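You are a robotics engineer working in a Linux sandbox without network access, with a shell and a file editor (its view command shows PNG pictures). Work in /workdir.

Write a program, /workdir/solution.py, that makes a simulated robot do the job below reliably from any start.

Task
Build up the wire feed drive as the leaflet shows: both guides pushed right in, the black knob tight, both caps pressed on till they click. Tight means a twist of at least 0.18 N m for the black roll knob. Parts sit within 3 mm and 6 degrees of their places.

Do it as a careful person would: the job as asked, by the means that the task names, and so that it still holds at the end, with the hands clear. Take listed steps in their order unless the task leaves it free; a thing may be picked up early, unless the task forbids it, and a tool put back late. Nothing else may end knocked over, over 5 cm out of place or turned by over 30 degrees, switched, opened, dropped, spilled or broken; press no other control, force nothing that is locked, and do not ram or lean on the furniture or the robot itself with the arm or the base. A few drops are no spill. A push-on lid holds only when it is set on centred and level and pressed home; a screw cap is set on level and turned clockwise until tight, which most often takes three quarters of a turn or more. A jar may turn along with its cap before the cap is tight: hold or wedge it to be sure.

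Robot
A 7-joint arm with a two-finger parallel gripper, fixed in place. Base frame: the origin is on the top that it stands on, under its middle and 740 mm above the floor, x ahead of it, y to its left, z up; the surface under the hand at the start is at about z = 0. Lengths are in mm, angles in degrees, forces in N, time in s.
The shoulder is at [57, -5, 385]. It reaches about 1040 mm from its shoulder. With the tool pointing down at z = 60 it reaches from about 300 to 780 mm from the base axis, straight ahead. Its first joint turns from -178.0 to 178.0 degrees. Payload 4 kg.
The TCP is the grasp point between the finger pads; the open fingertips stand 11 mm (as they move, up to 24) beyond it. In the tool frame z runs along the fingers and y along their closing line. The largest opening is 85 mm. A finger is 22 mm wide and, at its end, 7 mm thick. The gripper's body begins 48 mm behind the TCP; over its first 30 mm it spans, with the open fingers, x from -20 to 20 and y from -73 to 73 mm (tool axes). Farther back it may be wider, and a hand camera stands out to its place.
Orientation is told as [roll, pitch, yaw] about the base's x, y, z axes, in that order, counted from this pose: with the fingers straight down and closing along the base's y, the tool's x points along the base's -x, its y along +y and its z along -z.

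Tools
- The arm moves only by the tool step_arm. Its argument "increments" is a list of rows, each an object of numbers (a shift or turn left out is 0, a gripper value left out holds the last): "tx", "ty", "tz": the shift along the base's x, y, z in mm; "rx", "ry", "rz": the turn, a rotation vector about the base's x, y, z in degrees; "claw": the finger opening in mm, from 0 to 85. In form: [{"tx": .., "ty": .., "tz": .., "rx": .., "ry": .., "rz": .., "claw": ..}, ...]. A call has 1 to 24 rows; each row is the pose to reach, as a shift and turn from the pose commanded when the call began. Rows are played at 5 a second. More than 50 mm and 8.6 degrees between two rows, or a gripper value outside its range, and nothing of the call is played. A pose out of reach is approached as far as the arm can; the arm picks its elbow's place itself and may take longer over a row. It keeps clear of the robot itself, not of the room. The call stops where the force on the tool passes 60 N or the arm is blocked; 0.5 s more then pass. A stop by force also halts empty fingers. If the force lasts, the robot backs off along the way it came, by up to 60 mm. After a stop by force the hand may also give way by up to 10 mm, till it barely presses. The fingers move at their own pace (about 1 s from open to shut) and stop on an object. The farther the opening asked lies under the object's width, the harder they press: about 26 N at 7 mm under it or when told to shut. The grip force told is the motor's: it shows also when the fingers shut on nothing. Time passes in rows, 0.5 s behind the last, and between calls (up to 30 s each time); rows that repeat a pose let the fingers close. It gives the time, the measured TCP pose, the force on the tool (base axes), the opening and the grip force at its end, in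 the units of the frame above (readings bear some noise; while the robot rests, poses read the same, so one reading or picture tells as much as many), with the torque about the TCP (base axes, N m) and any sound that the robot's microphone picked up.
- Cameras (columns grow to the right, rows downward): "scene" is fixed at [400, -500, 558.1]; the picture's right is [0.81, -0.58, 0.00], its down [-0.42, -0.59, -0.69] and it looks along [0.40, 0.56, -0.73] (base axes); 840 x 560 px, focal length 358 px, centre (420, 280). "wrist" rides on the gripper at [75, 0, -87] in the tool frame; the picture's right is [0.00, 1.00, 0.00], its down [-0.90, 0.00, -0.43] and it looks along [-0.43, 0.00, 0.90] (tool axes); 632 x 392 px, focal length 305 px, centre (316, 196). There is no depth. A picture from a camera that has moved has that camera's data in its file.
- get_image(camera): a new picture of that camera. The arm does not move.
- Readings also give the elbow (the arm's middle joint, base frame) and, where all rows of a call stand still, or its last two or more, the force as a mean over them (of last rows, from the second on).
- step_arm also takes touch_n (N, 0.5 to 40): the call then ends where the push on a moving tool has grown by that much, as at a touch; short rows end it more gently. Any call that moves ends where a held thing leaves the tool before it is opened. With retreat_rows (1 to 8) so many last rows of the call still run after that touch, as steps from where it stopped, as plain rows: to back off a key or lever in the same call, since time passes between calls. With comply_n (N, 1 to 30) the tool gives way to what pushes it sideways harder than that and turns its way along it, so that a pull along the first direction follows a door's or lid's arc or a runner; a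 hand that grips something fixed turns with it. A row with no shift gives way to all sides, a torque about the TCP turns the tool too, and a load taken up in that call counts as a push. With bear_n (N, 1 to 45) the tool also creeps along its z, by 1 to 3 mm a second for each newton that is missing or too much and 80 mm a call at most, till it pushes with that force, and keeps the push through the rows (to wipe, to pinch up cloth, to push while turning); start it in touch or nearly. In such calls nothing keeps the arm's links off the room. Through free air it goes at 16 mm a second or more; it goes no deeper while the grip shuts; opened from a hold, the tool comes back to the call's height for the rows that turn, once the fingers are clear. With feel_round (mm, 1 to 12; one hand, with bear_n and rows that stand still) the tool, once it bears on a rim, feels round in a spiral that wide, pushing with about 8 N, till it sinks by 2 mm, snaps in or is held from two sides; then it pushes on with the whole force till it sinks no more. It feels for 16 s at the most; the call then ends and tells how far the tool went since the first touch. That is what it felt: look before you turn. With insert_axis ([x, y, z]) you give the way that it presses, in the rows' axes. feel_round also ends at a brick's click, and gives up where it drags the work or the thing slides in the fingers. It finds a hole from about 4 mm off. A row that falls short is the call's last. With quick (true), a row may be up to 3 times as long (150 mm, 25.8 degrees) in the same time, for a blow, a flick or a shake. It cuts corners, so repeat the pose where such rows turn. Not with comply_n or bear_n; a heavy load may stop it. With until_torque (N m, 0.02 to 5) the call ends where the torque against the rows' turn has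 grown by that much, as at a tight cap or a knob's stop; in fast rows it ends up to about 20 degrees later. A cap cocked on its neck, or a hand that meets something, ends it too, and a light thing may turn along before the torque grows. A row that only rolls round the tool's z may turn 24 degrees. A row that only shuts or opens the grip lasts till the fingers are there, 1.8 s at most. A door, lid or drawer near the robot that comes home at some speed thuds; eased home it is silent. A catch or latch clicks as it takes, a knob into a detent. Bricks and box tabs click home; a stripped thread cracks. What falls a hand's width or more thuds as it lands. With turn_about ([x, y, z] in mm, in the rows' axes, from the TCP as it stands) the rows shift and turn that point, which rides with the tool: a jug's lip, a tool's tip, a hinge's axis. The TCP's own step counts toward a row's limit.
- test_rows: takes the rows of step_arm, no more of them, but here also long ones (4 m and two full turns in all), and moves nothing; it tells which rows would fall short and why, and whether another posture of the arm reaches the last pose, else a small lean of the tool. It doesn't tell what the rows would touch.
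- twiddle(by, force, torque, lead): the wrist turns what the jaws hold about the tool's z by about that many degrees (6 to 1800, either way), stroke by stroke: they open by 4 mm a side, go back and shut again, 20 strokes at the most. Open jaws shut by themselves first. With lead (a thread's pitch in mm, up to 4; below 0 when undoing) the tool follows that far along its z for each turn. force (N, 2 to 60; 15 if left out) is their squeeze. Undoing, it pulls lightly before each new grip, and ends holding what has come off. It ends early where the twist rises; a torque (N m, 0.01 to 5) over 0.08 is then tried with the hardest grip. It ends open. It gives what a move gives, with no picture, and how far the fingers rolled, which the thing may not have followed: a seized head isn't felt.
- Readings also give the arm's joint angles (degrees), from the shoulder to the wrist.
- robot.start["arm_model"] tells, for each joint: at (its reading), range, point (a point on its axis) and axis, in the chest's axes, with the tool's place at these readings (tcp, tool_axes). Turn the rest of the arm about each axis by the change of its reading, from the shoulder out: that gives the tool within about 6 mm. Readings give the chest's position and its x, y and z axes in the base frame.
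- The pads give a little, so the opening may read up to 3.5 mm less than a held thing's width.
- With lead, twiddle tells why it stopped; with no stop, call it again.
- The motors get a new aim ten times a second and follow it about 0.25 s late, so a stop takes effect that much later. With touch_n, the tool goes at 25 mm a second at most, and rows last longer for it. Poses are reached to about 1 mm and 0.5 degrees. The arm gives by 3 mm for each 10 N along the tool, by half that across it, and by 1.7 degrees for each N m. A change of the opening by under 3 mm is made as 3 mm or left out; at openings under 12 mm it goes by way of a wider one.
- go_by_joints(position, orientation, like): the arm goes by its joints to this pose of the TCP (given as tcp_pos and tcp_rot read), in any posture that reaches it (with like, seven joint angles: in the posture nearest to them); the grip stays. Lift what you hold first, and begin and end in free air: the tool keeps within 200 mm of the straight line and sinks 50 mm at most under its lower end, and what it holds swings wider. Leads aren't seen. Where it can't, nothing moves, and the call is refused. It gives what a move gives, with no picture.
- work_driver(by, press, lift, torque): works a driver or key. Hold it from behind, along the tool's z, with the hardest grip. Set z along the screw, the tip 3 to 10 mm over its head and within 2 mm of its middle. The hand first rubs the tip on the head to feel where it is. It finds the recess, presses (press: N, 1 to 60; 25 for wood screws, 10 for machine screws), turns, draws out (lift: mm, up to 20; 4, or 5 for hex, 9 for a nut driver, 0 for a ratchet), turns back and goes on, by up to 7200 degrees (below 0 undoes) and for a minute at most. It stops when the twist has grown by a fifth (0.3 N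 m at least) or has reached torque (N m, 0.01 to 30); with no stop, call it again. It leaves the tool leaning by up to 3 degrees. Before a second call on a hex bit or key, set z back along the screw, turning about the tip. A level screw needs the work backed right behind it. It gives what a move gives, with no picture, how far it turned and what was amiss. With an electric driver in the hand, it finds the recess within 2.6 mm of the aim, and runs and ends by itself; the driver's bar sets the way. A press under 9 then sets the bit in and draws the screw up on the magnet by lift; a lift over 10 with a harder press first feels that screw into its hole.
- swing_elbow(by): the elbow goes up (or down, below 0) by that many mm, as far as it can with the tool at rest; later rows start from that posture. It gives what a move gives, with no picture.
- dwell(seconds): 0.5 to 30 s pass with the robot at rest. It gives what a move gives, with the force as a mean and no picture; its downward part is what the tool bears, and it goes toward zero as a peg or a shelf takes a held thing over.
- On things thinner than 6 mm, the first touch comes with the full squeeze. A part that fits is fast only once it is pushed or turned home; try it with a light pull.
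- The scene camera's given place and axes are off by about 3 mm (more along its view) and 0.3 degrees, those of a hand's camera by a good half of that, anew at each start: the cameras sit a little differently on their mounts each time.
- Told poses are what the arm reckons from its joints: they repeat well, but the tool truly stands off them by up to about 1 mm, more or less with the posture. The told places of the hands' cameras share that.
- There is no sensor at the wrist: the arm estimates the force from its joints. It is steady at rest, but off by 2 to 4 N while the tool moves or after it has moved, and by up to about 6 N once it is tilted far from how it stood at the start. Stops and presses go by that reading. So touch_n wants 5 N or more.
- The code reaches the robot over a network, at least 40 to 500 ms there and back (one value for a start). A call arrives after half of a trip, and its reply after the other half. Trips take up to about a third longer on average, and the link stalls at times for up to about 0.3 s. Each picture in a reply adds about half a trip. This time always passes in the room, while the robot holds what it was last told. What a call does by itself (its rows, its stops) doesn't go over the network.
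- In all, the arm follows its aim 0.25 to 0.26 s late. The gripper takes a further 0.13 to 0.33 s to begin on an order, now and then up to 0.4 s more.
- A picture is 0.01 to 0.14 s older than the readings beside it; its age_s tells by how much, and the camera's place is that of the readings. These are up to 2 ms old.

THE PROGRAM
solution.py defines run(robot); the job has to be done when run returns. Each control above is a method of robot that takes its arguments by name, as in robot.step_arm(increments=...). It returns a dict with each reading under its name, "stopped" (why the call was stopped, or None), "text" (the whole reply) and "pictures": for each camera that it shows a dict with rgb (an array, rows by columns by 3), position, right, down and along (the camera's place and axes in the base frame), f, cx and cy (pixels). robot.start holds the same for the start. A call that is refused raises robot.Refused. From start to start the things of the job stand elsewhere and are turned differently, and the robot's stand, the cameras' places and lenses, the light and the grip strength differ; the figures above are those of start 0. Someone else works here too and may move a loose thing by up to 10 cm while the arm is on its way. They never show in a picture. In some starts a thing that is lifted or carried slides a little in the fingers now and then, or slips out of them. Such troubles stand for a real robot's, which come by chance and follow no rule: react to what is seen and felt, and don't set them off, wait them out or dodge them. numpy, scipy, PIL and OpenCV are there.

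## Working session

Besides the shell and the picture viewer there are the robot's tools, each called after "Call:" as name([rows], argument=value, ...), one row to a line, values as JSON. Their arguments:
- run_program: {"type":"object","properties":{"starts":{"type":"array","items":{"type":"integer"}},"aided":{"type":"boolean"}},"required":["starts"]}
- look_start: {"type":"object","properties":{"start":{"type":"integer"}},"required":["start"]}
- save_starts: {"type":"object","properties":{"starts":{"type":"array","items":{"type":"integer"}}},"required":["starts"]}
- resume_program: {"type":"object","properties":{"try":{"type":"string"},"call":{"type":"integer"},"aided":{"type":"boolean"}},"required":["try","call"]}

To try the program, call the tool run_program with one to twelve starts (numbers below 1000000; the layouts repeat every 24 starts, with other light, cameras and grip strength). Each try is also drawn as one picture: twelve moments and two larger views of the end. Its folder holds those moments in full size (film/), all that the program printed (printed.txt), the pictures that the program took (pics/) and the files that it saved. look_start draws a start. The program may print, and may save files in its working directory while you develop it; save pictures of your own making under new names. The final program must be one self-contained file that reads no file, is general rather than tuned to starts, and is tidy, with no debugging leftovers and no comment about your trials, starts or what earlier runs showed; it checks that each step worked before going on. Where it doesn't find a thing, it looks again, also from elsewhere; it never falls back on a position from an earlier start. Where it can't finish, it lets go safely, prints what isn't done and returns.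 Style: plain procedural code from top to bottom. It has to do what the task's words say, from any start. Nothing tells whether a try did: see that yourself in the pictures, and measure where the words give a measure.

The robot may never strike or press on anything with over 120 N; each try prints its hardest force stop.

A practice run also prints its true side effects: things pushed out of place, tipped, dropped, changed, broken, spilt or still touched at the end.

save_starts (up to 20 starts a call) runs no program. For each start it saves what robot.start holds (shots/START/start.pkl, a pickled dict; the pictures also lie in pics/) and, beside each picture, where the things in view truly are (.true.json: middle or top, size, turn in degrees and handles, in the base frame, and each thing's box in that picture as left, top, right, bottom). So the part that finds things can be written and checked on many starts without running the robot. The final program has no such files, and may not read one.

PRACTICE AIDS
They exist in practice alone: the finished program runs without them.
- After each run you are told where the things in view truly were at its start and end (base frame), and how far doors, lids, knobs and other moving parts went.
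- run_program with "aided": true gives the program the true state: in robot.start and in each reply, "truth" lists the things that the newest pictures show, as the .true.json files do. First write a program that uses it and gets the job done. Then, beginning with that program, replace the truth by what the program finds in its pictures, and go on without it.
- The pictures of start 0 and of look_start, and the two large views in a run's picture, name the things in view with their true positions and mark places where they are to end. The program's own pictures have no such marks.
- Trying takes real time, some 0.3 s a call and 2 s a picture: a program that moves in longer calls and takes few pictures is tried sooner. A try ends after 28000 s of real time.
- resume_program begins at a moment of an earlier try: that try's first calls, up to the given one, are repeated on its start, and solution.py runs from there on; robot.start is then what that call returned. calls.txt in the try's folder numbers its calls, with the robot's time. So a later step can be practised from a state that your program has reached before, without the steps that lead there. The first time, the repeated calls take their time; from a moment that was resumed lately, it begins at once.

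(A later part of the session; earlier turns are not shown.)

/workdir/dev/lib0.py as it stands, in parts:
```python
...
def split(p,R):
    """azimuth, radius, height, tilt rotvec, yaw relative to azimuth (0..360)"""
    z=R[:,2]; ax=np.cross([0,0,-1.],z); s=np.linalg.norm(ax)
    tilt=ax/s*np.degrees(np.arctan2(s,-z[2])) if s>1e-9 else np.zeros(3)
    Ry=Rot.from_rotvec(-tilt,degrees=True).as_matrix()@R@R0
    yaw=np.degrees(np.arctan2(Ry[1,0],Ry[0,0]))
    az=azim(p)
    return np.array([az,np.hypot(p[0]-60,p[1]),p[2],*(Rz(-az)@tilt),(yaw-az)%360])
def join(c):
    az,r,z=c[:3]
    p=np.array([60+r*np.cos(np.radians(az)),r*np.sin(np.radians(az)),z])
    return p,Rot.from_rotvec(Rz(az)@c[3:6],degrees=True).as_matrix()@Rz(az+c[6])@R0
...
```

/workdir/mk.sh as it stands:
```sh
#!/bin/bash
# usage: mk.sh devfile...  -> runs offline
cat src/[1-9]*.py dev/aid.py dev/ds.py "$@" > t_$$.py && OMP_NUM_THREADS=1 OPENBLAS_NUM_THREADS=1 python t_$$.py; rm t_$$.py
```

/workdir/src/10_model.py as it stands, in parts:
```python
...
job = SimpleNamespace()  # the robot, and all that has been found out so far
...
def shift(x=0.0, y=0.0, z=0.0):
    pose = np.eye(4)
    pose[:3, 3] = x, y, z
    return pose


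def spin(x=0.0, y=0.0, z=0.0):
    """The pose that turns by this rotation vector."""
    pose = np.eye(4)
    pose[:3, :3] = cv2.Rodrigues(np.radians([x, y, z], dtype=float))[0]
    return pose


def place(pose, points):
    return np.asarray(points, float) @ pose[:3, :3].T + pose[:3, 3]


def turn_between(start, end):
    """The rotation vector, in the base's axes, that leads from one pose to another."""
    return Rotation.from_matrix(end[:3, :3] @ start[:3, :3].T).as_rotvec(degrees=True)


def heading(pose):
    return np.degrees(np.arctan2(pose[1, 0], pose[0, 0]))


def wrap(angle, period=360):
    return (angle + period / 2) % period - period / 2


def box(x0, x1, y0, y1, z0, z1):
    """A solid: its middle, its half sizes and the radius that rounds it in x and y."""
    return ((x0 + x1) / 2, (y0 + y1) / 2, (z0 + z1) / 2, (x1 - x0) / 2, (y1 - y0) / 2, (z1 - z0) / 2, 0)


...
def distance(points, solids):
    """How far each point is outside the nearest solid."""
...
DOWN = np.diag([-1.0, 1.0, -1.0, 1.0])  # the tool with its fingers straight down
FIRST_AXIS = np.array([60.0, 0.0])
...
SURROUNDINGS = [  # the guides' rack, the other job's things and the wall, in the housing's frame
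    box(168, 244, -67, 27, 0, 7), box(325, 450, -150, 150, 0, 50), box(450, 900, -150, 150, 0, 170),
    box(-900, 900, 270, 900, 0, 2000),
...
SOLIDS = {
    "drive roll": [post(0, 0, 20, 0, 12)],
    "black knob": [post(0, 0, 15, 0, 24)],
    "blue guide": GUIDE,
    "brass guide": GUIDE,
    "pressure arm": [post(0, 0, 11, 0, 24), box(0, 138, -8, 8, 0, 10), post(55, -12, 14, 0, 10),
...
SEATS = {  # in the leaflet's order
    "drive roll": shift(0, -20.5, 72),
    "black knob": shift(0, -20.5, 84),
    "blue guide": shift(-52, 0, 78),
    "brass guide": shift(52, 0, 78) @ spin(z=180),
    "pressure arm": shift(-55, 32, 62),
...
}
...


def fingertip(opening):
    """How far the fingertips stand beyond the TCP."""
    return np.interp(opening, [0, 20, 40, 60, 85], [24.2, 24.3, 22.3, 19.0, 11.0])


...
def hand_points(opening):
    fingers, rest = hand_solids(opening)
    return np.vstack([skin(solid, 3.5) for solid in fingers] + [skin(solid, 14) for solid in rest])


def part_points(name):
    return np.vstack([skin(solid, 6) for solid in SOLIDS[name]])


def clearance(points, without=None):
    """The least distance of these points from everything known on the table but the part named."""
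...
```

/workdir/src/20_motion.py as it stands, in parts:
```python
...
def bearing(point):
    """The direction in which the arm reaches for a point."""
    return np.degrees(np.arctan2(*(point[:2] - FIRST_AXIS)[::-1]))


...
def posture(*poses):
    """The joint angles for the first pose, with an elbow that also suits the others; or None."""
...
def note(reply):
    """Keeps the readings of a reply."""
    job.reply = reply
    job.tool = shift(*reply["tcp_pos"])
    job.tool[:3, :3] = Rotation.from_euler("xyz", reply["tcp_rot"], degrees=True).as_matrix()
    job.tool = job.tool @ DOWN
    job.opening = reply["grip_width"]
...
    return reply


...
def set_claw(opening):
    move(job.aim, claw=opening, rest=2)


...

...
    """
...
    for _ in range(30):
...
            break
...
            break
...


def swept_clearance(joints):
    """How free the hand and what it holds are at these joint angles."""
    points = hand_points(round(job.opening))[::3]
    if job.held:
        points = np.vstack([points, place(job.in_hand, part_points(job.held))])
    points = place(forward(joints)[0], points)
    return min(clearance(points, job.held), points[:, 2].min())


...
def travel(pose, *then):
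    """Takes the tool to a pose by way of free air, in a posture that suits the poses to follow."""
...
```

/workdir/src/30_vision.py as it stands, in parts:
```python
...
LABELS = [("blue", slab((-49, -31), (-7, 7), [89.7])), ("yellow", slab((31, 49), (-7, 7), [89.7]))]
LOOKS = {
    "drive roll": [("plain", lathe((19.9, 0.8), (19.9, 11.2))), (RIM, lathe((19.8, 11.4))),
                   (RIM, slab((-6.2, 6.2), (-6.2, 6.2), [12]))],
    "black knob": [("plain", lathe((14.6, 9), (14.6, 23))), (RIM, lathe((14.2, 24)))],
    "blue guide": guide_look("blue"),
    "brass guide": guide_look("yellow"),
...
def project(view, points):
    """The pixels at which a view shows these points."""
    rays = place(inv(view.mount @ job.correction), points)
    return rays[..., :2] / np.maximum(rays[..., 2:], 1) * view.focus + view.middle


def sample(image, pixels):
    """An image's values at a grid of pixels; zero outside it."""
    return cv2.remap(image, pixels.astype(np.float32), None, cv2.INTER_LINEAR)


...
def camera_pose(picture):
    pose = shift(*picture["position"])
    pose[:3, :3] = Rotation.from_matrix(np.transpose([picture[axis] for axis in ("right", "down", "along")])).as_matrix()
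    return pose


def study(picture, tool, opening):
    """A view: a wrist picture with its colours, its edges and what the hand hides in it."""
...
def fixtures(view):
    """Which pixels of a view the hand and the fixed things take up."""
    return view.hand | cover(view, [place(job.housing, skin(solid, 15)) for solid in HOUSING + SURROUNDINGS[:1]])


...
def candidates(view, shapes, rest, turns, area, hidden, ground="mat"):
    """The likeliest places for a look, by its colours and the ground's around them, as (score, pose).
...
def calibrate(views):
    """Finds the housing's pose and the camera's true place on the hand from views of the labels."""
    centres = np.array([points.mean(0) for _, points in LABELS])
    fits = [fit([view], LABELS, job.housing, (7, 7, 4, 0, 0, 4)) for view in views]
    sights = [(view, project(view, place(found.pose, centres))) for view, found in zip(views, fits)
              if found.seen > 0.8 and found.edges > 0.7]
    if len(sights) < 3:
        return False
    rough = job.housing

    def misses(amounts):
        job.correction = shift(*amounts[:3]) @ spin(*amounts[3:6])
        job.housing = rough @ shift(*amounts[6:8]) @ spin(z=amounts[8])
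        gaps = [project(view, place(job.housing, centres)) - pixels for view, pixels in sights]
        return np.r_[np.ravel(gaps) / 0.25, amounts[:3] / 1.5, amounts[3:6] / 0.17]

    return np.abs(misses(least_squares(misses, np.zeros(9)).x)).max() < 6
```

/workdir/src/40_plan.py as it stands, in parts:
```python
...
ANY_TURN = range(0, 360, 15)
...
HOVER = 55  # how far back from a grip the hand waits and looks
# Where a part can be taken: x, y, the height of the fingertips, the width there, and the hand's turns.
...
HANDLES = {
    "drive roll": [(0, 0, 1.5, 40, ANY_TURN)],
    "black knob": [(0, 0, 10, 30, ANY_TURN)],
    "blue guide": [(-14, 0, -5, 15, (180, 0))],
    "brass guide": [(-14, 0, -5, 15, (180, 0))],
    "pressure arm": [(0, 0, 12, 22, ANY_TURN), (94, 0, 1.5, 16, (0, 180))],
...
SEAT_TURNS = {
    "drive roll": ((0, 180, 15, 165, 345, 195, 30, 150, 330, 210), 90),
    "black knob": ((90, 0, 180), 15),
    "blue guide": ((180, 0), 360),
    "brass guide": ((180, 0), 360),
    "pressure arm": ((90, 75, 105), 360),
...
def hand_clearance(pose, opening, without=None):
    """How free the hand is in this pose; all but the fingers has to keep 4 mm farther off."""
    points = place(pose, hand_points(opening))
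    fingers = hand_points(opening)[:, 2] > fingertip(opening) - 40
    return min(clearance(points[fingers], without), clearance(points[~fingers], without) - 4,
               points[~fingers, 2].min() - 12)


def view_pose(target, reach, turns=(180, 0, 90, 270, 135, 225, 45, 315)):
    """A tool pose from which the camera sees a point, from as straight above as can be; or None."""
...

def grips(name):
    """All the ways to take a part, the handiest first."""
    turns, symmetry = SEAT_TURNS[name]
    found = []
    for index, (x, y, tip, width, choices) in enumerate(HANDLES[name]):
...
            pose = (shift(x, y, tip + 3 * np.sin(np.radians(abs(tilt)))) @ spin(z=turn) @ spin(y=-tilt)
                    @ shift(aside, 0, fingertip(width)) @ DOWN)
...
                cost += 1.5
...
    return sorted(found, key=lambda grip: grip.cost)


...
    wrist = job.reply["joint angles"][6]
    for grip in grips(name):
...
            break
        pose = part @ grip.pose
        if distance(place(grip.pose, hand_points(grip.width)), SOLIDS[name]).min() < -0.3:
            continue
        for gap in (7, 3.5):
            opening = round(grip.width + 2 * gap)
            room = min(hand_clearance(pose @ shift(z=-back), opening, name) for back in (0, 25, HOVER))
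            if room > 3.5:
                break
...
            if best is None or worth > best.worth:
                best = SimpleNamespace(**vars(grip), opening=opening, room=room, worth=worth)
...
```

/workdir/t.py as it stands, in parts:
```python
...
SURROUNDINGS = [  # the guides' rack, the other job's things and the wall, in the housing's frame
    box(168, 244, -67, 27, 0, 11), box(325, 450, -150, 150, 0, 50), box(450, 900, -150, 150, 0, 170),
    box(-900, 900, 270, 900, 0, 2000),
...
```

```bash
cd /workdir && python - <<'EOF'
s=open('src/10_model.py').read()
s=s.replace("box(168, 244, -67, 27, 0, 11)","box(168, 244, -67, 27, 0, 7)")
open('src/10_model.py','w').write(s)

s=open('src/20_motion.py').read()
s=s.replace('''    job.opening = reply["grip_width"]
    return reply
''','''    job.opening = reply["grip_width"]
    job.clicked = job.clicked or "snap" in str(reply.get("heard"))
    if job.held and ("left the tool" in str(reply.get("stopped")) or job.opening < job.grip.width - 4):
        name, job.held, job.aim = job.held, None, job.tool
        job.lost[name] = place(job.tool @ job.in_hand, [0, 0, 0])
        raise RuntimeError("it slipped out of the fingers")
    return reply
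''')
s=s.replace('''def swept_clearance(''','''def press(way, force, most):
    """Pushes along a direction, giving way to side loads, up to a force, a distance or a click.

    Tells how far the tool has gone when the load is taken off again.
    """
    start, idle = job.tool, np.array(job.reply["force"])
    for _ in range(30):
        load, gone = job.reply["force"] - idle, job.tool[:3, 3] - start[:3, 3]
        push = -load @ way
        if push > force or gone @ way > most or job.clicked:
            break
        aside = (load + push * way) / 2.5 - (gone - gone @ way * way) / 2
        aim = spin(*turn_between(job.tool, start)) @ job.aim
        aim[:3, 3] = job.aim[:3, 3] + aside + way * min(4.5, (force + 3 - push) / 2)
        if move(aim, step=2)["stopped"]:
            break
        job.aim = aim
    gone = job.tool[:3, 3] - start[:3, 3]
    move(shift(*gone - way) @ start)
    return gone @ way


def swept_clearance(''')
open('src/20_motion.py','w').write(s)

s=open('src/40_plan.py').read()
a=s.index('def grips(name):')
s=s[:a]+'''def grips(name):
    """All the ways to take a part, the handiest first."""
    turns, symmetry = SEAT_TURNS[name]
    found = []
    for index, (x, y, tip, width, choices) in enumerate(HANDLES[name]):
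        # The roller's pads stay clear of the guides.  A leaning hand has its lowest corner at the handle.
        usual = 3.5 if name == "pressure roller" else 0
        leans = [(0, usual), (0, 6), (0, -6)] + [(tilt, np.sign(tilt) * 8) for tilt in TILTS]
        for turn, (tilt, aside) in product(choices, leans):
            fits = index == tilt == 0 and any(wrap(turn - each, symmetry) == 0 for each in turns)
            fits = fits and (aside == usual or name in ("drive roll", "black knob", "red cap"))
            pose = (shift(x, y, tip + 3 * np.sin(np.radians(abs(tilt)))) @ spin(z=turn) @ spin(y=-tilt)
                    @ shift(aside, 0, fingertip(width)) @ DOWN)
            cost = (0 if fits else 3.5) + abs(tilt) / 30 + index / 2 + (tilt == 0 and aside != usual) * 1.5
            if name in RACK and turn == 0:
                cost += 1.5
            found.append(SimpleNamespace(pose=pose, turn=turn, width=width, fits=fits, cost=cost))
    return sorted(found, key=lambda grip: grip.cost)


def choose_grip(name, part, fitting_only=False):
    """The best way to take a part that has this pose, or None."""
    best, enough = None, 6.0
    wrist = job.reply["joint angles"][6]
    for grip in grips(name):
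        if best and best.worth > enough - grip.cost or fitting_only and grip.cost >= 3.5:
            break
        pose = part @ grip.pose
        if distance(place(grip.pose, hand_points(grip.width)), SOLIDS[name]).min() < -0.3:
            continue
        for gap in (7, 3.5):
            opening = round(grip.width + 2 * gap)
            room = min(hand_clearance(pose @ shift(z=-back), opening, name) for back in (0, 25, HOVER))
            if room > 3.5:
                break
        worth = min(room, gap, enough) - grip.cost - 2 * max(0, 1.5 - room)
        joints = posture(pose @ shift(z=-HOVER), pose) if best is None or worth > best.worth else None
        if joints is not None:
            worth -= (abs(joints[6] - wrist) + 3 * abs(joints[2]) + 5 * max(0, 12 - abs(joints[5]))) / 600
            if best is None or worth > best.worth:
                best = SimpleNamespace(**vars(grip), opening=opening, room=room, worth=worth)
    return best


def on_mat(points):
    """Whether the survey showed bare mat at these places."""
    bare = [sample((view.colours["mat"] & ~view.hand).astype(np.float32), project(view, points * [1, 1, 0])[None])[0]
            for view in job.survey]
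    return (np.max(bare, axis=0) > 0.5).mean() > 0.95


def free_spot(name):
    """A pose on the mat at which the held part can be left and then be taken as its seat needs it."""
    part = inv(job.housing) @ job.tool @ job.in_hand
    spots = sorted(product(range(-220, 221, 40), range(-120, -270, -35)),
                   key=lambda spot: norm(part[:2, 3] - spot) + 1.5 * norm(np.add(spot, [0, 130])))
    margin = np.vstack([part_points(name)[::4] + [x, y, 0] for x, y in product((-15, 15), repeat=2)])
    for room, spot, turn in product((25, 10), spots, (0, 30, -30, 60, -60, 90, -90, 135, -135, 180)):
        pose = job.housing @ shift(*spot, 7.5 * (name in RACK)) @ spin(z=heading(part) + turn)
        tool = pose @ inv(job.in_hand)
        if (clearance(place(pose, margin), name) > room and on_mat(place(pose, margin))
                and hand_clearance(tool, round(job.opening) + 14, name) > 6
                and posture(shift(z=30) @ tool, tool, tool @ shift(z=-HOVER)) is not None
                and choose_grip(name, pose, fitting_only=True)):
            return pose
    raise RuntimeError("there is no free spot to set it down")


'''
s=s.replace('''HOVER = 55''','''TILTS = (15, -15, 27, -27, 38, -38, 47, -47)
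HOVER = 55''')
open('src/40_plan.py','w').write(s)

s=open('src/10_model.py').read()
s=s.replace('''

def fingertip(''','''RACK = {"blue guide": shift(202, 10, 18.2), "brass guide": shift(210, -50, 18.2) @ spin(z=180)}


def fingertip(''')
open('src/10_model.py','w').write(s)
s=open('src/30_vision.py').read()
s=s.replace("job.housing, (5, 5, 4, 0, 0, 3))","job.housing, (7, 7, 4, 0, 0, 4))")
open('src/30_vision.py','w').write(s.rstrip()+"\n\n\n")
EOF
cat > src/50_find.py <<'EOF'
# ---------------------------------------------------------------- finding things

TABLE = (-400, 330), (-340, 170)  # where parts can lie, in the housing's frame
SURVEY = [(-130, 40), (130, 40), (130, -130), (-170, -130), (-170, -280), (130, -280),
          (270, -40), (0, -160), (-310, -200), (-300, 50), (0, 70), (240, 110)]
# A place that two looks fit goes to the earlier, more telling one.
RANKING = ["tensioner", "pressure arm", "blue guide", "brass guide", "drive roll", "pressure roller",
           "red cap", "yellow cap", "black knob"]


def sweep_for_housing():
    """Looks over the table from high up until the housing's two labels show."""
    move(shift(z=max(0, 345 - job.tool[2, 3])) @ job.tool)
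    first = bearing(job.tool[:3, 3])
    move(shift(*FIRST_AXIS, 345) @ spin(z=first) @ shift(430) @ spin(z=-first) @ DOWN)
    for radius, angles in ((430, (-45, -10, 25, 60)), (520, (-62, -28, 8, 42, 77))):
        for angle in sorted(angles, key=lambda each: abs(each - first)):
            side = 90 if job.reply["joint angles"][6] < 0 else 270
            travel(shift(*FIRST_AXIS, 345) @ spin(z=angle) @ shift(radius) @ spin(z=side) @ DOWN)
            view = look()
            area = np.eye(4), (-200, 900), (-800, 800)
            for score, pose in candidates(view, LABELS, np.eye(4), range(0, 360, 5), area, view.hand, "plain"):
                found = fit([view], LABELS, pose, (6, 6, 0, 0, 0, 5))
                if score > 0.5 and convincing(found, 0.9):
                    return found.pose
    raise RuntimeError("the housing is nowhere to be seen")


def find_housing():
    job.housing = sweep_for_housing()
    job.leaflets = [job.housing @ shift(x, y) @ spin(x=-27) for x, y in ((535, 90), (-130, 55), (130, 55))]
    views = []
    for turns in ((180, 270, 0, 90), (135, 225, 315, 45)):
        poses = [job.housing @ shift(z=height) @ spin(z=turn) @ DOWN @ shift(-30)
                 for turn, height in zip(turns, (190, 190, 150, 150))]
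        poses = sorted((pose for pose in poses if posture(pose) is not None), key=lambda pose: posture(pose)[6],
                       reverse=job.reply["joint angles"][6] > 0)
        for pose in poses:
            travel(pose)
            views.append(look())
        if calibrate(views):
            return
    raise RuntimeError("the housing's labels can't be measured")


def find_leaflet():
    """Places the leaflet by the line along which it hides the mat; without one, the wide guess stays."""
    xs, ys = np.arange(-400, 325, 4.0), np.arange(40, 160, 2.0)
    masks = [(view, fixtures(view)) for view in job.survey]
    best = 25, None
    for turn in range(-12, 13):
        frame = job.housing @ spin(z=turn)
        grid = place(frame, np.stack(np.meshgrid(xs, ys, [0]), axis=-1)[:, :, 0])
        votes = 0
        for view, hidden in masks:
            mat, other = (sample((mask & ~hidden).astype(np.float32), project(view, grid))
                          for mask in (view.colours["mat"], ~view.colours["mat"]))
            votes = votes + mat[:-2] * (other[2:] - mat[2:])
        totals = cv2.boxFilter(np.clip(votes, -1, 1), -1, (105, 1), normalize=False, borderType=cv2.BORDER_CONSTANT)
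        row, column = np.unravel_index(np.argmax(totals), totals.shape)
        if totals.max() > best[0]:
            best = totals.max(), frame @ shift(xs[column], ys[row + 1] - 2) @ spin(x=-27)
    if best[1] is not None:
        job.leaflets[1:] = [best[1]]


def convincing(found, seen):
    return found.seen > seen and found.edges > 0.58 and found.colour > 0.55


def examine(view, name, pose, span, turn=6):
    """Fits a part that lies about at this pose."""
    turn = 0 if SEAT_TURNS[name][1] == 15 else turn
    return fit([view], LOOKS[name], pose, (span, span, 0, 0, 0, turn), on_table=pose[2, 3] < 17)


def sightings(view, name):
    """The places at which a view shows something like this part."""
    symmetry = SEAT_TURNS[name][1]
    turns = range(0, 360, 6) if symmetry == 360 else [0]
    rough = candidates(view, LOOKS[name], shift(z=7.5 * (name in RACK)), turns, (job.housing, *TABLE), fixtures(view))
    poses = [pose for score, pose in rough if score > 0.6 * rough[0][0]]
    if name in RACK:
        poses.append(job.housing @ RACK[name])
    fits = [examine(view, name, pose, 5, 45 if symmetry == 90 else 6) for pose in poses]
    return [found for found in fits if convincing(found, 0.5)]


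def assign(seen):
    """Gives each part sought its best sighting that no other part accounts for."""
    for name in seen:
        job.parts.pop(name, None)
    for name in (name for name in RANKING if name in seen):
        for found in sorted(seen[name], key=lambda each: -each.edges * each.colour * each.seen):
            middle = place(found.pose, LOOKS[name][0][1].mean(0))[None]
            if all(distance(place(inv(pose), middle), SOLIDS[other])[0] > 3 for other, pose in job.parts.items()):
                job.parts[name] = found.pose
                break


def look_at(target, reach, **options):
    """A view of a point, or None if the camera can't be brought there."""
    pose = view_pose(target, reach, **options)
    if pose is None:
        return None
    travel(pose)
    return look()


def survey():
    """Looks the table over until the leaflet and all the parts are found."""
    seen = {name: [] for name in SEATS}
    for count, spot in enumerate(SURVEY):
        view = look_at(place(job.housing, [*spot, 0]), 330)
        if view is None:
            continue
        job.survey.append(view)
        for name, found in seen.items():
            if name == "black knob" or not any(each.seen > 0.95 and each.edges > 0.72 for each in found):
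                found += sightings(view, name)
        assign(seen)
        if count >= 3 and len(job.parts) == len(SEATS):
            break
    find_leaflet()


def search(name):
    """Looks for a part that isn't where it was: first around that place, then everywhere."""
    spots = [(place(job.housing, [*spot, 0]), 330, 180) for spot in SURVEY]
    if name in job.lost:
        spots[:0] = [(job.lost[name] * [1, 1, 0], reach, turn) for reach, turn in ((280, 180), (330, 0))]
    for target, reach, turn in spots:
        view = look_at(target, reach, turns=turn + np.array([0, 45, -45, 90, -90, 180]))
        if view is not None:
            assign({name: sightings(view, name)})
            if name in job.parts:
                return
    raise RuntimeError("it is nowhere to be seen")


EOF
cat > src/60_job.py <<'EOF'
# ---------------------------------------------------------------- taking a part

def step_back():
    """Draws the hand up and away from whatever is near it."""
    if job.tool[2, 3] < 150:
        move(job.aim @ shift(z=-HOVER))


def take(name):
    """Picks a part up from where it was last seen; False if it has to be planned anew."""
    grip = choose_grip(name, job.parts[name])
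    if grip is None or grip.room < -1:
        raise RuntimeError("the fingers can't get at it")
    pose = job.parts[name] @ grip.pose
    travel(pose @ shift(z=-HOVER), pose)
    set_claw(grip.opening)
    view = look()
    found = examine(view, name, job.parts[name], 7)
    if found.seen < 0.3:
        view = look_at(job.parts[name][:3, 3], 220) or view
        found = examine(view, name, job.parts[name], 7)
        travel(pose @ shift(z=-HOVER), pose)
    if not convincing(found, 0.25):
        job.lost[name] = job.parts[name][:3, 3]
        assign({name: sightings(view, name)})
        return False
    job.parts[name] = found.pose
    pose = found.pose @ grip.pose
    if hand_clearance(pose, grip.opening, name) < min(grip.room, 2) - 1:
        return False
    move(pose @ shift(z=-35))
    move(pose, step=4, touch_n=8)
    miss = place(inv(job.tool), pose[:3, 3])
    if miss[2] > 2.5:
        step_back()
        raise RuntimeError("the fingers met something on their way down")
    set_claw(0)
    if abs(job.opening - grip.width) > 2.5:
        set_claw(grip.opening)
        step_back()
        raise RuntimeError("the fingers didn't close on it")
    job.held, job.grip, job.in_hand = name, grip, shift(miss[0], 0, miss[2]) @ inv(grip.pose)
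    del job.parts[name]
    move(job.aim @ shift(z=-20), step=10)
    move(shift(z=15) @ job.aim)
    return True


def let_go(pose, gap):
    """Opens the fingers by a gap on each side; the part then has this pose."""
    name, job.held = job.held, None
    job.parts[name] = pose
    set_claw(job.opening + 2 * gap)


def set_down():
    """Leaves the held part at a free spot of the mat."""
    spot = free_spot(job.held)
    pose = spot @ inv(job.in_hand)
    travel(shift(z=30) @ pose, pose)
    move(shift(z=-3) @ pose, step=3, touch_n=6)
    let_go(spot, 7)
    step_back()


def fetch(name):
    """Ends with the part in the hand, held as its seat needs it."""
    for _ in range(6):
        if name not in job.parts:
            search(name)
        if take(name):
            if job.grip.fits:
                return
            set_down()
    raise RuntimeError("no grip on it suits its seat")


# ---------------------------------------------------------------- fitting a part

LEAD_IN = {"drive roll": 24, "black knob": 12, "pressure arm": 33, "red cap": 9, "pressure roller": 22,
           "yellow cap": 9, "tensioner": 19}  # the height over its seat at which a part meets its pin
STANDS_PROUD = {"black knob": 7.5, "red cap": 4.5, "yellow cap": 4.5}  # until it is screwed or pressed home
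ON_AXLE = ("pressure roller", "yellow cap")
HEAD, CAP = 24, 16  # the length of a guide's head and the height of a cap


def seat_of(name):
    if name in ON_AXLE:
        return job.housing @ SEATS["pressure arm"] @ spin(z=job.arm_turn) @ inv(SEATS["pressure arm"]) @ SEATS[name]
    return job.housing @ SEATS[name]


def take_bearings(view):
    """Refines the housing's pose, and the turn of its arm, as they show from where the hand now is."""
    found = fit([view], LABELS, job.housing, (1.5, 1.5, 1, 0, 0, 0))
    if convincing(found, 0.45):
        job.housing = found.pose
    if "pressure arm" in job.placed:
        seat = seat_of("pressure arm")
        found = fit([view], LOOKS["pressure arm"], seat @ spin(z=job.arm_turn), (0, 0, 0, 0, 0, 6), frame=seat)
        if found.seen > 0.4 and found.edges > 0.35:
            job.arm_turn = heading(inv(seat) @ found.pose)


def check_grip(view):
    """Makes sure that the held part still is where it was taken."""
    name = job.held
    frame = job.tool @ job.in_hand
    frame[:3, :3] = job.tool[:3, :3]
    found = fit([view], LOOKS[name], job.tool @ job.in_hand, (4, 0.6, 0, 0, 0, 3 * (name == "pressure arm")), frame)
    slid = abs(place(inv(frame), found.pose[:3, 3])[0])
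    if found.edges < 0.3 or slid > 1.2:
        raise RuntimeError("it slid in the fingers")
    if name == "pressure arm":
        job.in_hand = job.in_hand @ spin(z=heading(inv(job.tool @ job.in_hand) @ found.pose))


def bring(name, offset):
    """Carries the held part to an offset from its seat, looks, and gives the tool's pose at the seat."""
    turns, symmetry = SEAT_TURNS[name]
    for turn in (turn - job.grip.turn for turn in turns if wrap(turn - job.grip.turn, symmetry) == 0):
        pose = seat_of(name) @ spin(z=turn) @ inv(job.in_hand)
        waiting = seat_of(name) @ offset @ spin(z=turn) @ inv(job.in_hand)
        if posture(waiting, pose) is not None:
            travel(waiting, pose)
            view = look()
            check_grip(view)
            take_bearings(view)
            return seat_of(name) @ spin(z=turn) @ inv(job.in_hand)
    raise RuntimeError("its seat is out of reach")


def put_on_pin(name):
    pose = bring(name, shift(z=HOVER))
    enough = STANDS_PROUD.get(name, 1.2)
    move(shift(z=LEAD_IN[name] + 12) @ pose)
    aside = np.zeros(3)
    for attempt in range(3):
        move(shift(*aside) @ shift(z=LEAD_IN[name] + 2.5) @ pose, step=2.5, touch_n=8)
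        aside[:2] += 0.6 * (pose[:2, 3] - job.tool[:2, 3])
        move(shift(*aside) @ shift(z=-2) @ pose, step=2.5, touch_n=8)
        if job.tool[2, 3] - pose[2, 3] > enough and attempt:
            move(job.aim, bear_n=11, feel_round=2.5, rest=2)
        if job.tool[2, 3] - pose[2, 3] < enough:
            let_go(seat_of(name), 2.5)
            return step_back()
        move(shift(*aside) @ shift(z=LEAD_IN[name] + 8) @ pose, step=4)
    raise RuntimeError("it won't go onto its pin")


def put_in_bore(name):
    pose = bring(name, shift(-42, 0, 45))
    way = seat_of(name)[:3, 0]
    move(shift(*-42 * way) @ shift(z=12) @ pose)
    move(shift(*-42 * way) @ pose, step=3, touch_n=8)
    aside = 0.6 * (pose[:3, 3] - 42 * way - job.tool[:3, 3])
    move(shift(*aside - 24 * way) @ pose, step=2.5, touch_n=7)
    left = (pose[:3, 3] - job.tool[:3, 3]) @ way
    if left > 33.5:
        move(shift(*-45 * way) @ pose, step=5)
        raise RuntimeError("its tip missed the bore")
    press(way, 24, left)
    let_go(seat_of(name), 2)
    step_back()


def sighted(name, view):
    """Fits a part that should be at its seat, free to stand proud of it; tells the fit and how proud."""
    seat = seat_of(name) @ spin(z=job.arm_turn * (name == "pressure arm"))
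    if name in RACK:
        found = fit([view], LOOKS[name], seat @ shift(-12), (16, 0.7, 0, 0, 0, 0))
        return found, -place(inv(seat), found.pose[:3, 3])[0]
    turn = 0 if SEAT_TURNS[name][1] == 15 else 4
    found = fit([view], LOOKS[name], seat @ shift(z=4), (0.5, 0.5, 7, 0, 0, turn), frame=seat)
    return found, place(inv(seat), found.pose[:3, 3])[2]


def push_guide(name, proud):
    """Pushes a guide right in with the shut fingers against its head."""
    seat = seat_of(name)
    way = seat[:3, 0]
    pose = seat @ shift(-HEAD - 11, 0, fingertip(0) - 5) @ spin(z=job.grip.turn) @ DOWN
    behind = shift(*-(proud + 7) * way) @ pose
    set_claw(0)
    travel(shift(z=45) @ behind, pose)
    move(behind, step=5, touch_n=8)
    move(shift(*2 * way) @ pose, step=2.5, touch_n=6)
    for force in (30, 42, 52):
        left = (pose[:3, 3] - job.tool[:3, 3]) @ way
        left -= press(way, force, left + 2.5)
        if left < 0.8:
            break
    move(shift(*-5 * way) @ job.aim)
    step_back()
    if left > 1.5:
        raise RuntimeError("it won't go right in")


def press_cap(name, proud):
    """Presses on a cap with the shut fingers till it clicks."""
    pose = seat_of(name) @ shift(z=CAP + fingertip(0)) @ spin(z=90) @ DOWN
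    set_claw(0)
    travel(shift(z=proud + 12) @ pose, pose)
    move(shift(z=-2) @ pose, step=2.5, touch_n=6)
    press(np.array([0, 0, -1.0]), 52, job.tool[2, 3] - pose[2, 3] + 2.5)
    step_back()
    if not job.clicked:
        raise RuntimeError("it didn't click")


def tighten_knob(proud):
    """Turns the knob clockwise until the twist shows that it is tight."""
    x, y, tip, width, _ = HANDLES["black knob"][0]
    pose = seat_of("black knob") @ shift(z=proud + tip + fingertip(width))
    pose[:3, :3] = job.aim[:3, :3]
    set_claw(width + 10)
    move(shift(z=25) @ pose)
    move(pose, step=3, touch_n=8)
    for _ in range(6):
        reply = note(job.robot.twiddle(by=1800, torque=0.35, lead=1.0))
        if "twist" in str(reply["stopped"]):
            break
    job.aim = job.tool
    step_back()
    if "twist" not in str(reply["stopped"]):
        raise RuntimeError("it doesn't get tight")


def straighten_arm():
    """Closes the fingers on the arm's fork where that belongs, which swings the arm into line."""
    for _ in range(3):
        if -0.8 < job.arm_turn < 0.45:
            return
        poses = [seat_of("pressure arm") @ spin(z=-0.15) @ shift(127, 0, 30 + fingertip(16)) @ spin(z=turn) @ DOWN
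                 for turn in (180, 0)]
        pose = max(poses, key=lambda each: posture(shift(z=HOVER) @ each, each) is not None)
        opening = 28 + 4.5 * abs(job.arm_turn)
        set_claw(opening)
        travel(shift(z=HOVER) @ pose, pose)
        move(pose, step=4, touch_n=8)
        set_claw(0)
        set_claw(opening)
        step_back()
        take_bearings(look())


def mount(name):
    """One step of the leaflet: the part is fetched, put in its place, made fast and looked over."""
    if name not in job.placed:
        if "pressure arm" in job.placed and name != "red cap":
            straighten_arm()
        fetch(name)
        job.clicked = False
        put_in_bore(name) if name in RACK else put_on_pin(name)
        job.placed.append(name)
    view = look()
    take_bearings(view)
    found, proud = sighted(name, view)
    if name in RACK:
        push_guide(name, max(proud, 0))
    elif name == "black knob":
        tighten_knob(proud)
    elif name.endswith("cap"):
        press_cap(name, proud)
    job.clicked = False
    if name in RACK or name in STANDS_PROUD:
        found, proud = sighted(name, look())


def run(robot):
    job.robot, job.arm_model, job.chest = robot, robot.start["arm_model"], robot.start["chest position"]
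    job.housing, job.leaflets, job.survey, job.parts, job.lost, job.placed = None, [], [], {}, {}, []
    job.held, job.clicked, job.arm_turn = None, False, 0.0
    job.correction, job.mat = np.eye(4), np.array([4.8, 4.97, 4.65])
    note(robot.start)
    job.aim = job.tool
    job.camera = inv(job.tool) @ camera_pose(robot.start["pictures"]["wrist"])
    done = []
    try:
        find_housing()
        survey()
        for name in SEATS:
            for attempt in range(5):
                try:
                    mount(name)
                    done.append(name)
                    break
                except RuntimeError as trouble:
                    print(f"{name}: {trouble}")
                    if job.held:
                        step_back()
                        set_down()
            else:
                raise RuntimeError(f"the {name} could not be fitted")
    except RuntimeError as trouble:
        print(f"Stopped: {trouble}. Not done: {', '.join(name for name in SEATS if name not in done)}.")
EOF
cat > dev/log.py <<'EOF'


# ---- dev logging
import pickle, time, os
np.set_printoptions(suppress=True, linewidth=200)
SHORT={'square-bored drive roll':'drive roll','pressure arm':'pressure arm','pressure roller':'pressure roller','blue inlet guide':'blue guide','brass outlet guide':'brass guide','orange-knobbed tensioner':'tensioner','black roll knob':'black knob','red pivot cap':'red cap','yellow axle cap':'yellow cap'}
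_L=open('log.txt','w'); _N=[0]; _T={}
def log(*a):
    _L.write(' '.join(str(x) for x in a)+'\n'); _L.flush()
_print=print
def print(*a): _print(*a); log('!!!!',*a)
def _loc(p): return place(inv(job.housing),p).round(1).tolist() if job.housing is not None else np.round(p,1).tolist()
def _state():
    r=job.reply
    return f"t{r['clock']} H{_loc(job.tool[:3,3])} F{r['force']} w{r['grip_width']} {r.get('heard') or ''} {str(r.get('stopped') or '')[8:70]}"
_note=note
def note(r):
    for t in r.get('truth') or []:
        if t['name'] in SHORT: _T[SHORT[t['name']]]=t
    return _note(r)
def _true(n):
    t=_T.get(n)
    return '' if t is None else f"TRUE {_loc(np.array(t['centre'],float))} tool{place(inv(job.tool),t['centre']).round(1).tolist()} yaw{wrap(t['yaw']-heading(job.housing)):.0f} tilt{t['tilt']}"
def look():
    _T.clear(); r=note(job.robot.get_image(camera="wrist")); pic=r['pictures']['wrist']; _N[0]+=1
    pickle.dump(dict(pic=pic,truth=r.get('truth'),tool=job.tool,opening=job.opening,housing=job.housing,parts=dict(job.parts),held=job.held,in_hand=getattr(job,'in_hand',None),correction=job.correction,placed=list(job.placed),arm_turn=job.arm_turn,leaflets=job.leaflets),open('p%03d.pkl'%_N[0],'wb'))
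    log('  look p%03d'%_N[0],_state())
    v=study(pic,job.tool,job.opening); v.n=_N[0]; return v
_move=move
def move(pose,claw=None,step=40,rest=1,**o):
    try: return _move(pose,claw,step,rest,**o)
    finally:
        if o or step<10 or job.reply.get('stopped'): log('    move',o,'to',_loc(pose[:3,3]),_state())
def _fs(f): return f"seen{f.seen:.2f} edges{f.edges:.2f} col{f.colour:.2f}"
def _wrap(fn,show=None):
    def w(*a,**k):
        t=time.process_time(); r=fn(*a,**k)
        if show: show(r,*a,**k)
        return r
    return w
def _enter(fn):
    def w(*a,**k):
        log(fn.__name__.upper(),*[x if isinstance(x,str) else round(x,1) for x in a if isinstance(x,(str,float))],'t%.0f cpu%.0f'%(job.reply['clock'],time.process_time())); return fn(*a,**k)
    return w
for _f in 'find_housing survey search take set_down put_on_pin put_in_bore push_guide press_cap tighten_knob straighten_arm mount'.split(): globals()[_f]=_enter(globals()[_f])
calibrate=_wrap(calibrate,lambda r,v:log('  cal',r,job.correction[:3,3].round(2),job.housing[:2,3].round(2),round(heading(job.housing),2)))
find_leaflet=_wrap(find_leaflet,lambda r:log('  leaflets',[(_loc(l[:3,3]),round(heading(inv(job.housing)@l))) for l in job.leaflets[1:]],'parts',{n:_loc(p[:3,3])[:2] for n,p in job.parts.items()}))
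choose_grip=_wrap(choose_grip,lambda g,n,p,fitting_only=False:None if fitting_only else log('  grip',None if g is None else f"fits={g.fits} turn{g.turn} w{g.width} tilt{np.degrees(np.arccos(-(p@g.pose)[2,2])):.0f} room{g.room:.1f} open{g.opening}",'at',_loc(p[:3,3])))
examine=_wrap(examine,lambda f,v,n,p,span,turn=6:log('  examine',n,_fs(f),'moved',(inv(p)@f.pose)[:2,3].round(1),_true(n)) if span==7 else None)
sighted=_wrap(sighted,lambda r,n,v:log('  SIGHTED',n,_fs(r[0]),'proud %.1f'%r[1],'yaw %.1f'%heading(inv(seat_of(n))@r[0].pose),_true(n)))
_fit=fit
def fit(views,shapes,pose,leeway,frame=None,on_table=False):
    f=_fit(views,shapes,pose,leeway,frame,on_table)
    import sys; who=sys._getframe(1).f_code.co_name
    if who=='check_grip':
        E=inv(frame)@f.pose@inv(pose)@frame; log('  INHAND',job.held,_fs(f),E[:3,3].round(2),turn_between(np.eye(4),E).round(1),_true(job.held))
    if who=='take_bearings':
        E=inv(pose)@f.pose; log('  bearings',len(shapes),_fs(f),E[:3,3].round(2),'turn %.2f'%(heading(E)+(job.arm_turn if len(shapes)>2 else 0)))
    return f
_run=run
def run(robot):
    try: _run(robot)
    finally: log('END t%.0f cpu%.0f'%(job.reply['clock'],time.process_time()))
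EOF
cat > build.sh <<'EOF'
#!/bin/bash
# build.sh [dev files]  -> solution.py
cat src/[1-9]*.py "$@" > solution.py; python -c "import ast;ast.parse(open('solution.py').read())"; wc -l solution.py
EOF
chmod +x build.sh; tail -c 200 src/20_motion.py | cat -A | tail -4; sed -i 's#cat src/10_model.py src/20_motion.py src/30_vision.py src/40_plan.py#cat src/[1-9]*.py#' mk.sh; ./build.sh dev/log.py
```

```text
        swing(joints, forward(joints)[0])$
    swing(goal, pose)$
$
$
1231 solution.py
```

Call:
run_program(starts=[25], aided=true)

```text
start 25: the program crashed; ended at 8 s after 4 calls; force stops 0; side effects: none; picture: runs/016_start25/film.png
truly, at the start (base frame, mm): square-bored drive roll middle [817.0, -197.0, 6.0], turned 43.0 degrees; pressure arm middle [611.0, -54.0, 20.0], turned -174.0 degrees; pressure roller middle [371.0, -156.0, 6.0], turned 84.0 degrees; blue inlet guide middle [313.0, -305.0, 18.0], turned 90.0 degrees; brass outlet guide middle [317.0, -245.0, 18.0], turned -90.0 degrees; orange-knobbed tensioner middle [797.0, -311.0, 10.0], turned -121.0 degrees; black roll knob middle [687.0, -257.0, 12.0], turned -48.0 degrees; red pivot cap middle [299.0, -167.0, 8.0], turned -169.0 degrees; yellow axle cap middle [442.0, -111.0, 8.0], turned 24.0 degrees; feed drive leaflet middle [610.0, -489.0, 133.0], turned 179.0 degrees
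truly, at the end (base frame, mm): square-bored drive roll middle [817.0, -197.0, 6.0], turned 43.0 degrees; pressure arm middle [611.0, -54.0, 20.0], turned -174.0 degrees; pressure roller middle [371.0, -156.0, 6.0], turned 84.0 degrees; blue inlet guide middle [313.0, -305.0, 18.0], turned 90.0 degrees; brass outlet guide middle [317.0, -245.0, 18.0], turned -90.0 degrees; orange-knobbed tensioner middle [797.0, -311.0, 10.0], turned -121.0 degrees; black roll knob middle [687.0, -257.0, 12.0], turned -48.0 degrees; red pivot cap middle [299.0, -167.0, 8.0], turned -169.0 degrees; yellow axle cap middle [442.0, -111.0, 8.0], turned 24.0 degrees
Traceback (most recent call last):
  File "solution.py", line 1230, in run
    try: _run(robot)
         ~~~~^^^^^^^
  File "solution.py", line 1152, in run
    find_housing()
    ~~~~~~~~~~~~^^
  File "solution.py", line 1211, in w
    log(fn.__name__.upper(),*[x if isinstance(x,str) else round(x,1) for x in a if isinstance(x,(str,float))],'t%.0f cpu%.0f'%(job.reply['clock'],time.process_time())); return fn(*a,**k)
                                                                                                                                                                                ~~^^^^^^^^
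  File "solution.py", line 762, in find_housing
    job.housing = sweep_for_housing()
                  ~~~~~~~~~~~~~~~~~^^
  File "solution.py", line 752, in sweep_for_housing
    view = look()
  File "solution.py", line 1193, in look
    _T.clear(); r=note(job.robot.get_image(camera="wrist")); pic=r['pictures']['wrist']; _N[0]+=1
                  ~~~~^^^^^^^^^^^^^^^^^^^^^^^^^^^^^^^^^^^^^
  File "solution.py", line 1188, in note
    return _note(r)
  File "solution.py", line 221, in note
    job.tool = shift(*reply["tcp_pos"])
                      ~~~~~^^^^^^^^^^^
KeyError: 'tcp_pos'

During handling of the above exception, another exception occurred:

Traceback (most recent call last):
  File "solution.py", line 1231, in run
    finally: log('END t%.0f cpu%.0f'%(job.reply['clock'],time.process_time()))
                                      ~~~~~~~~~^^^^^^^^^
KeyError: 'clock'
```

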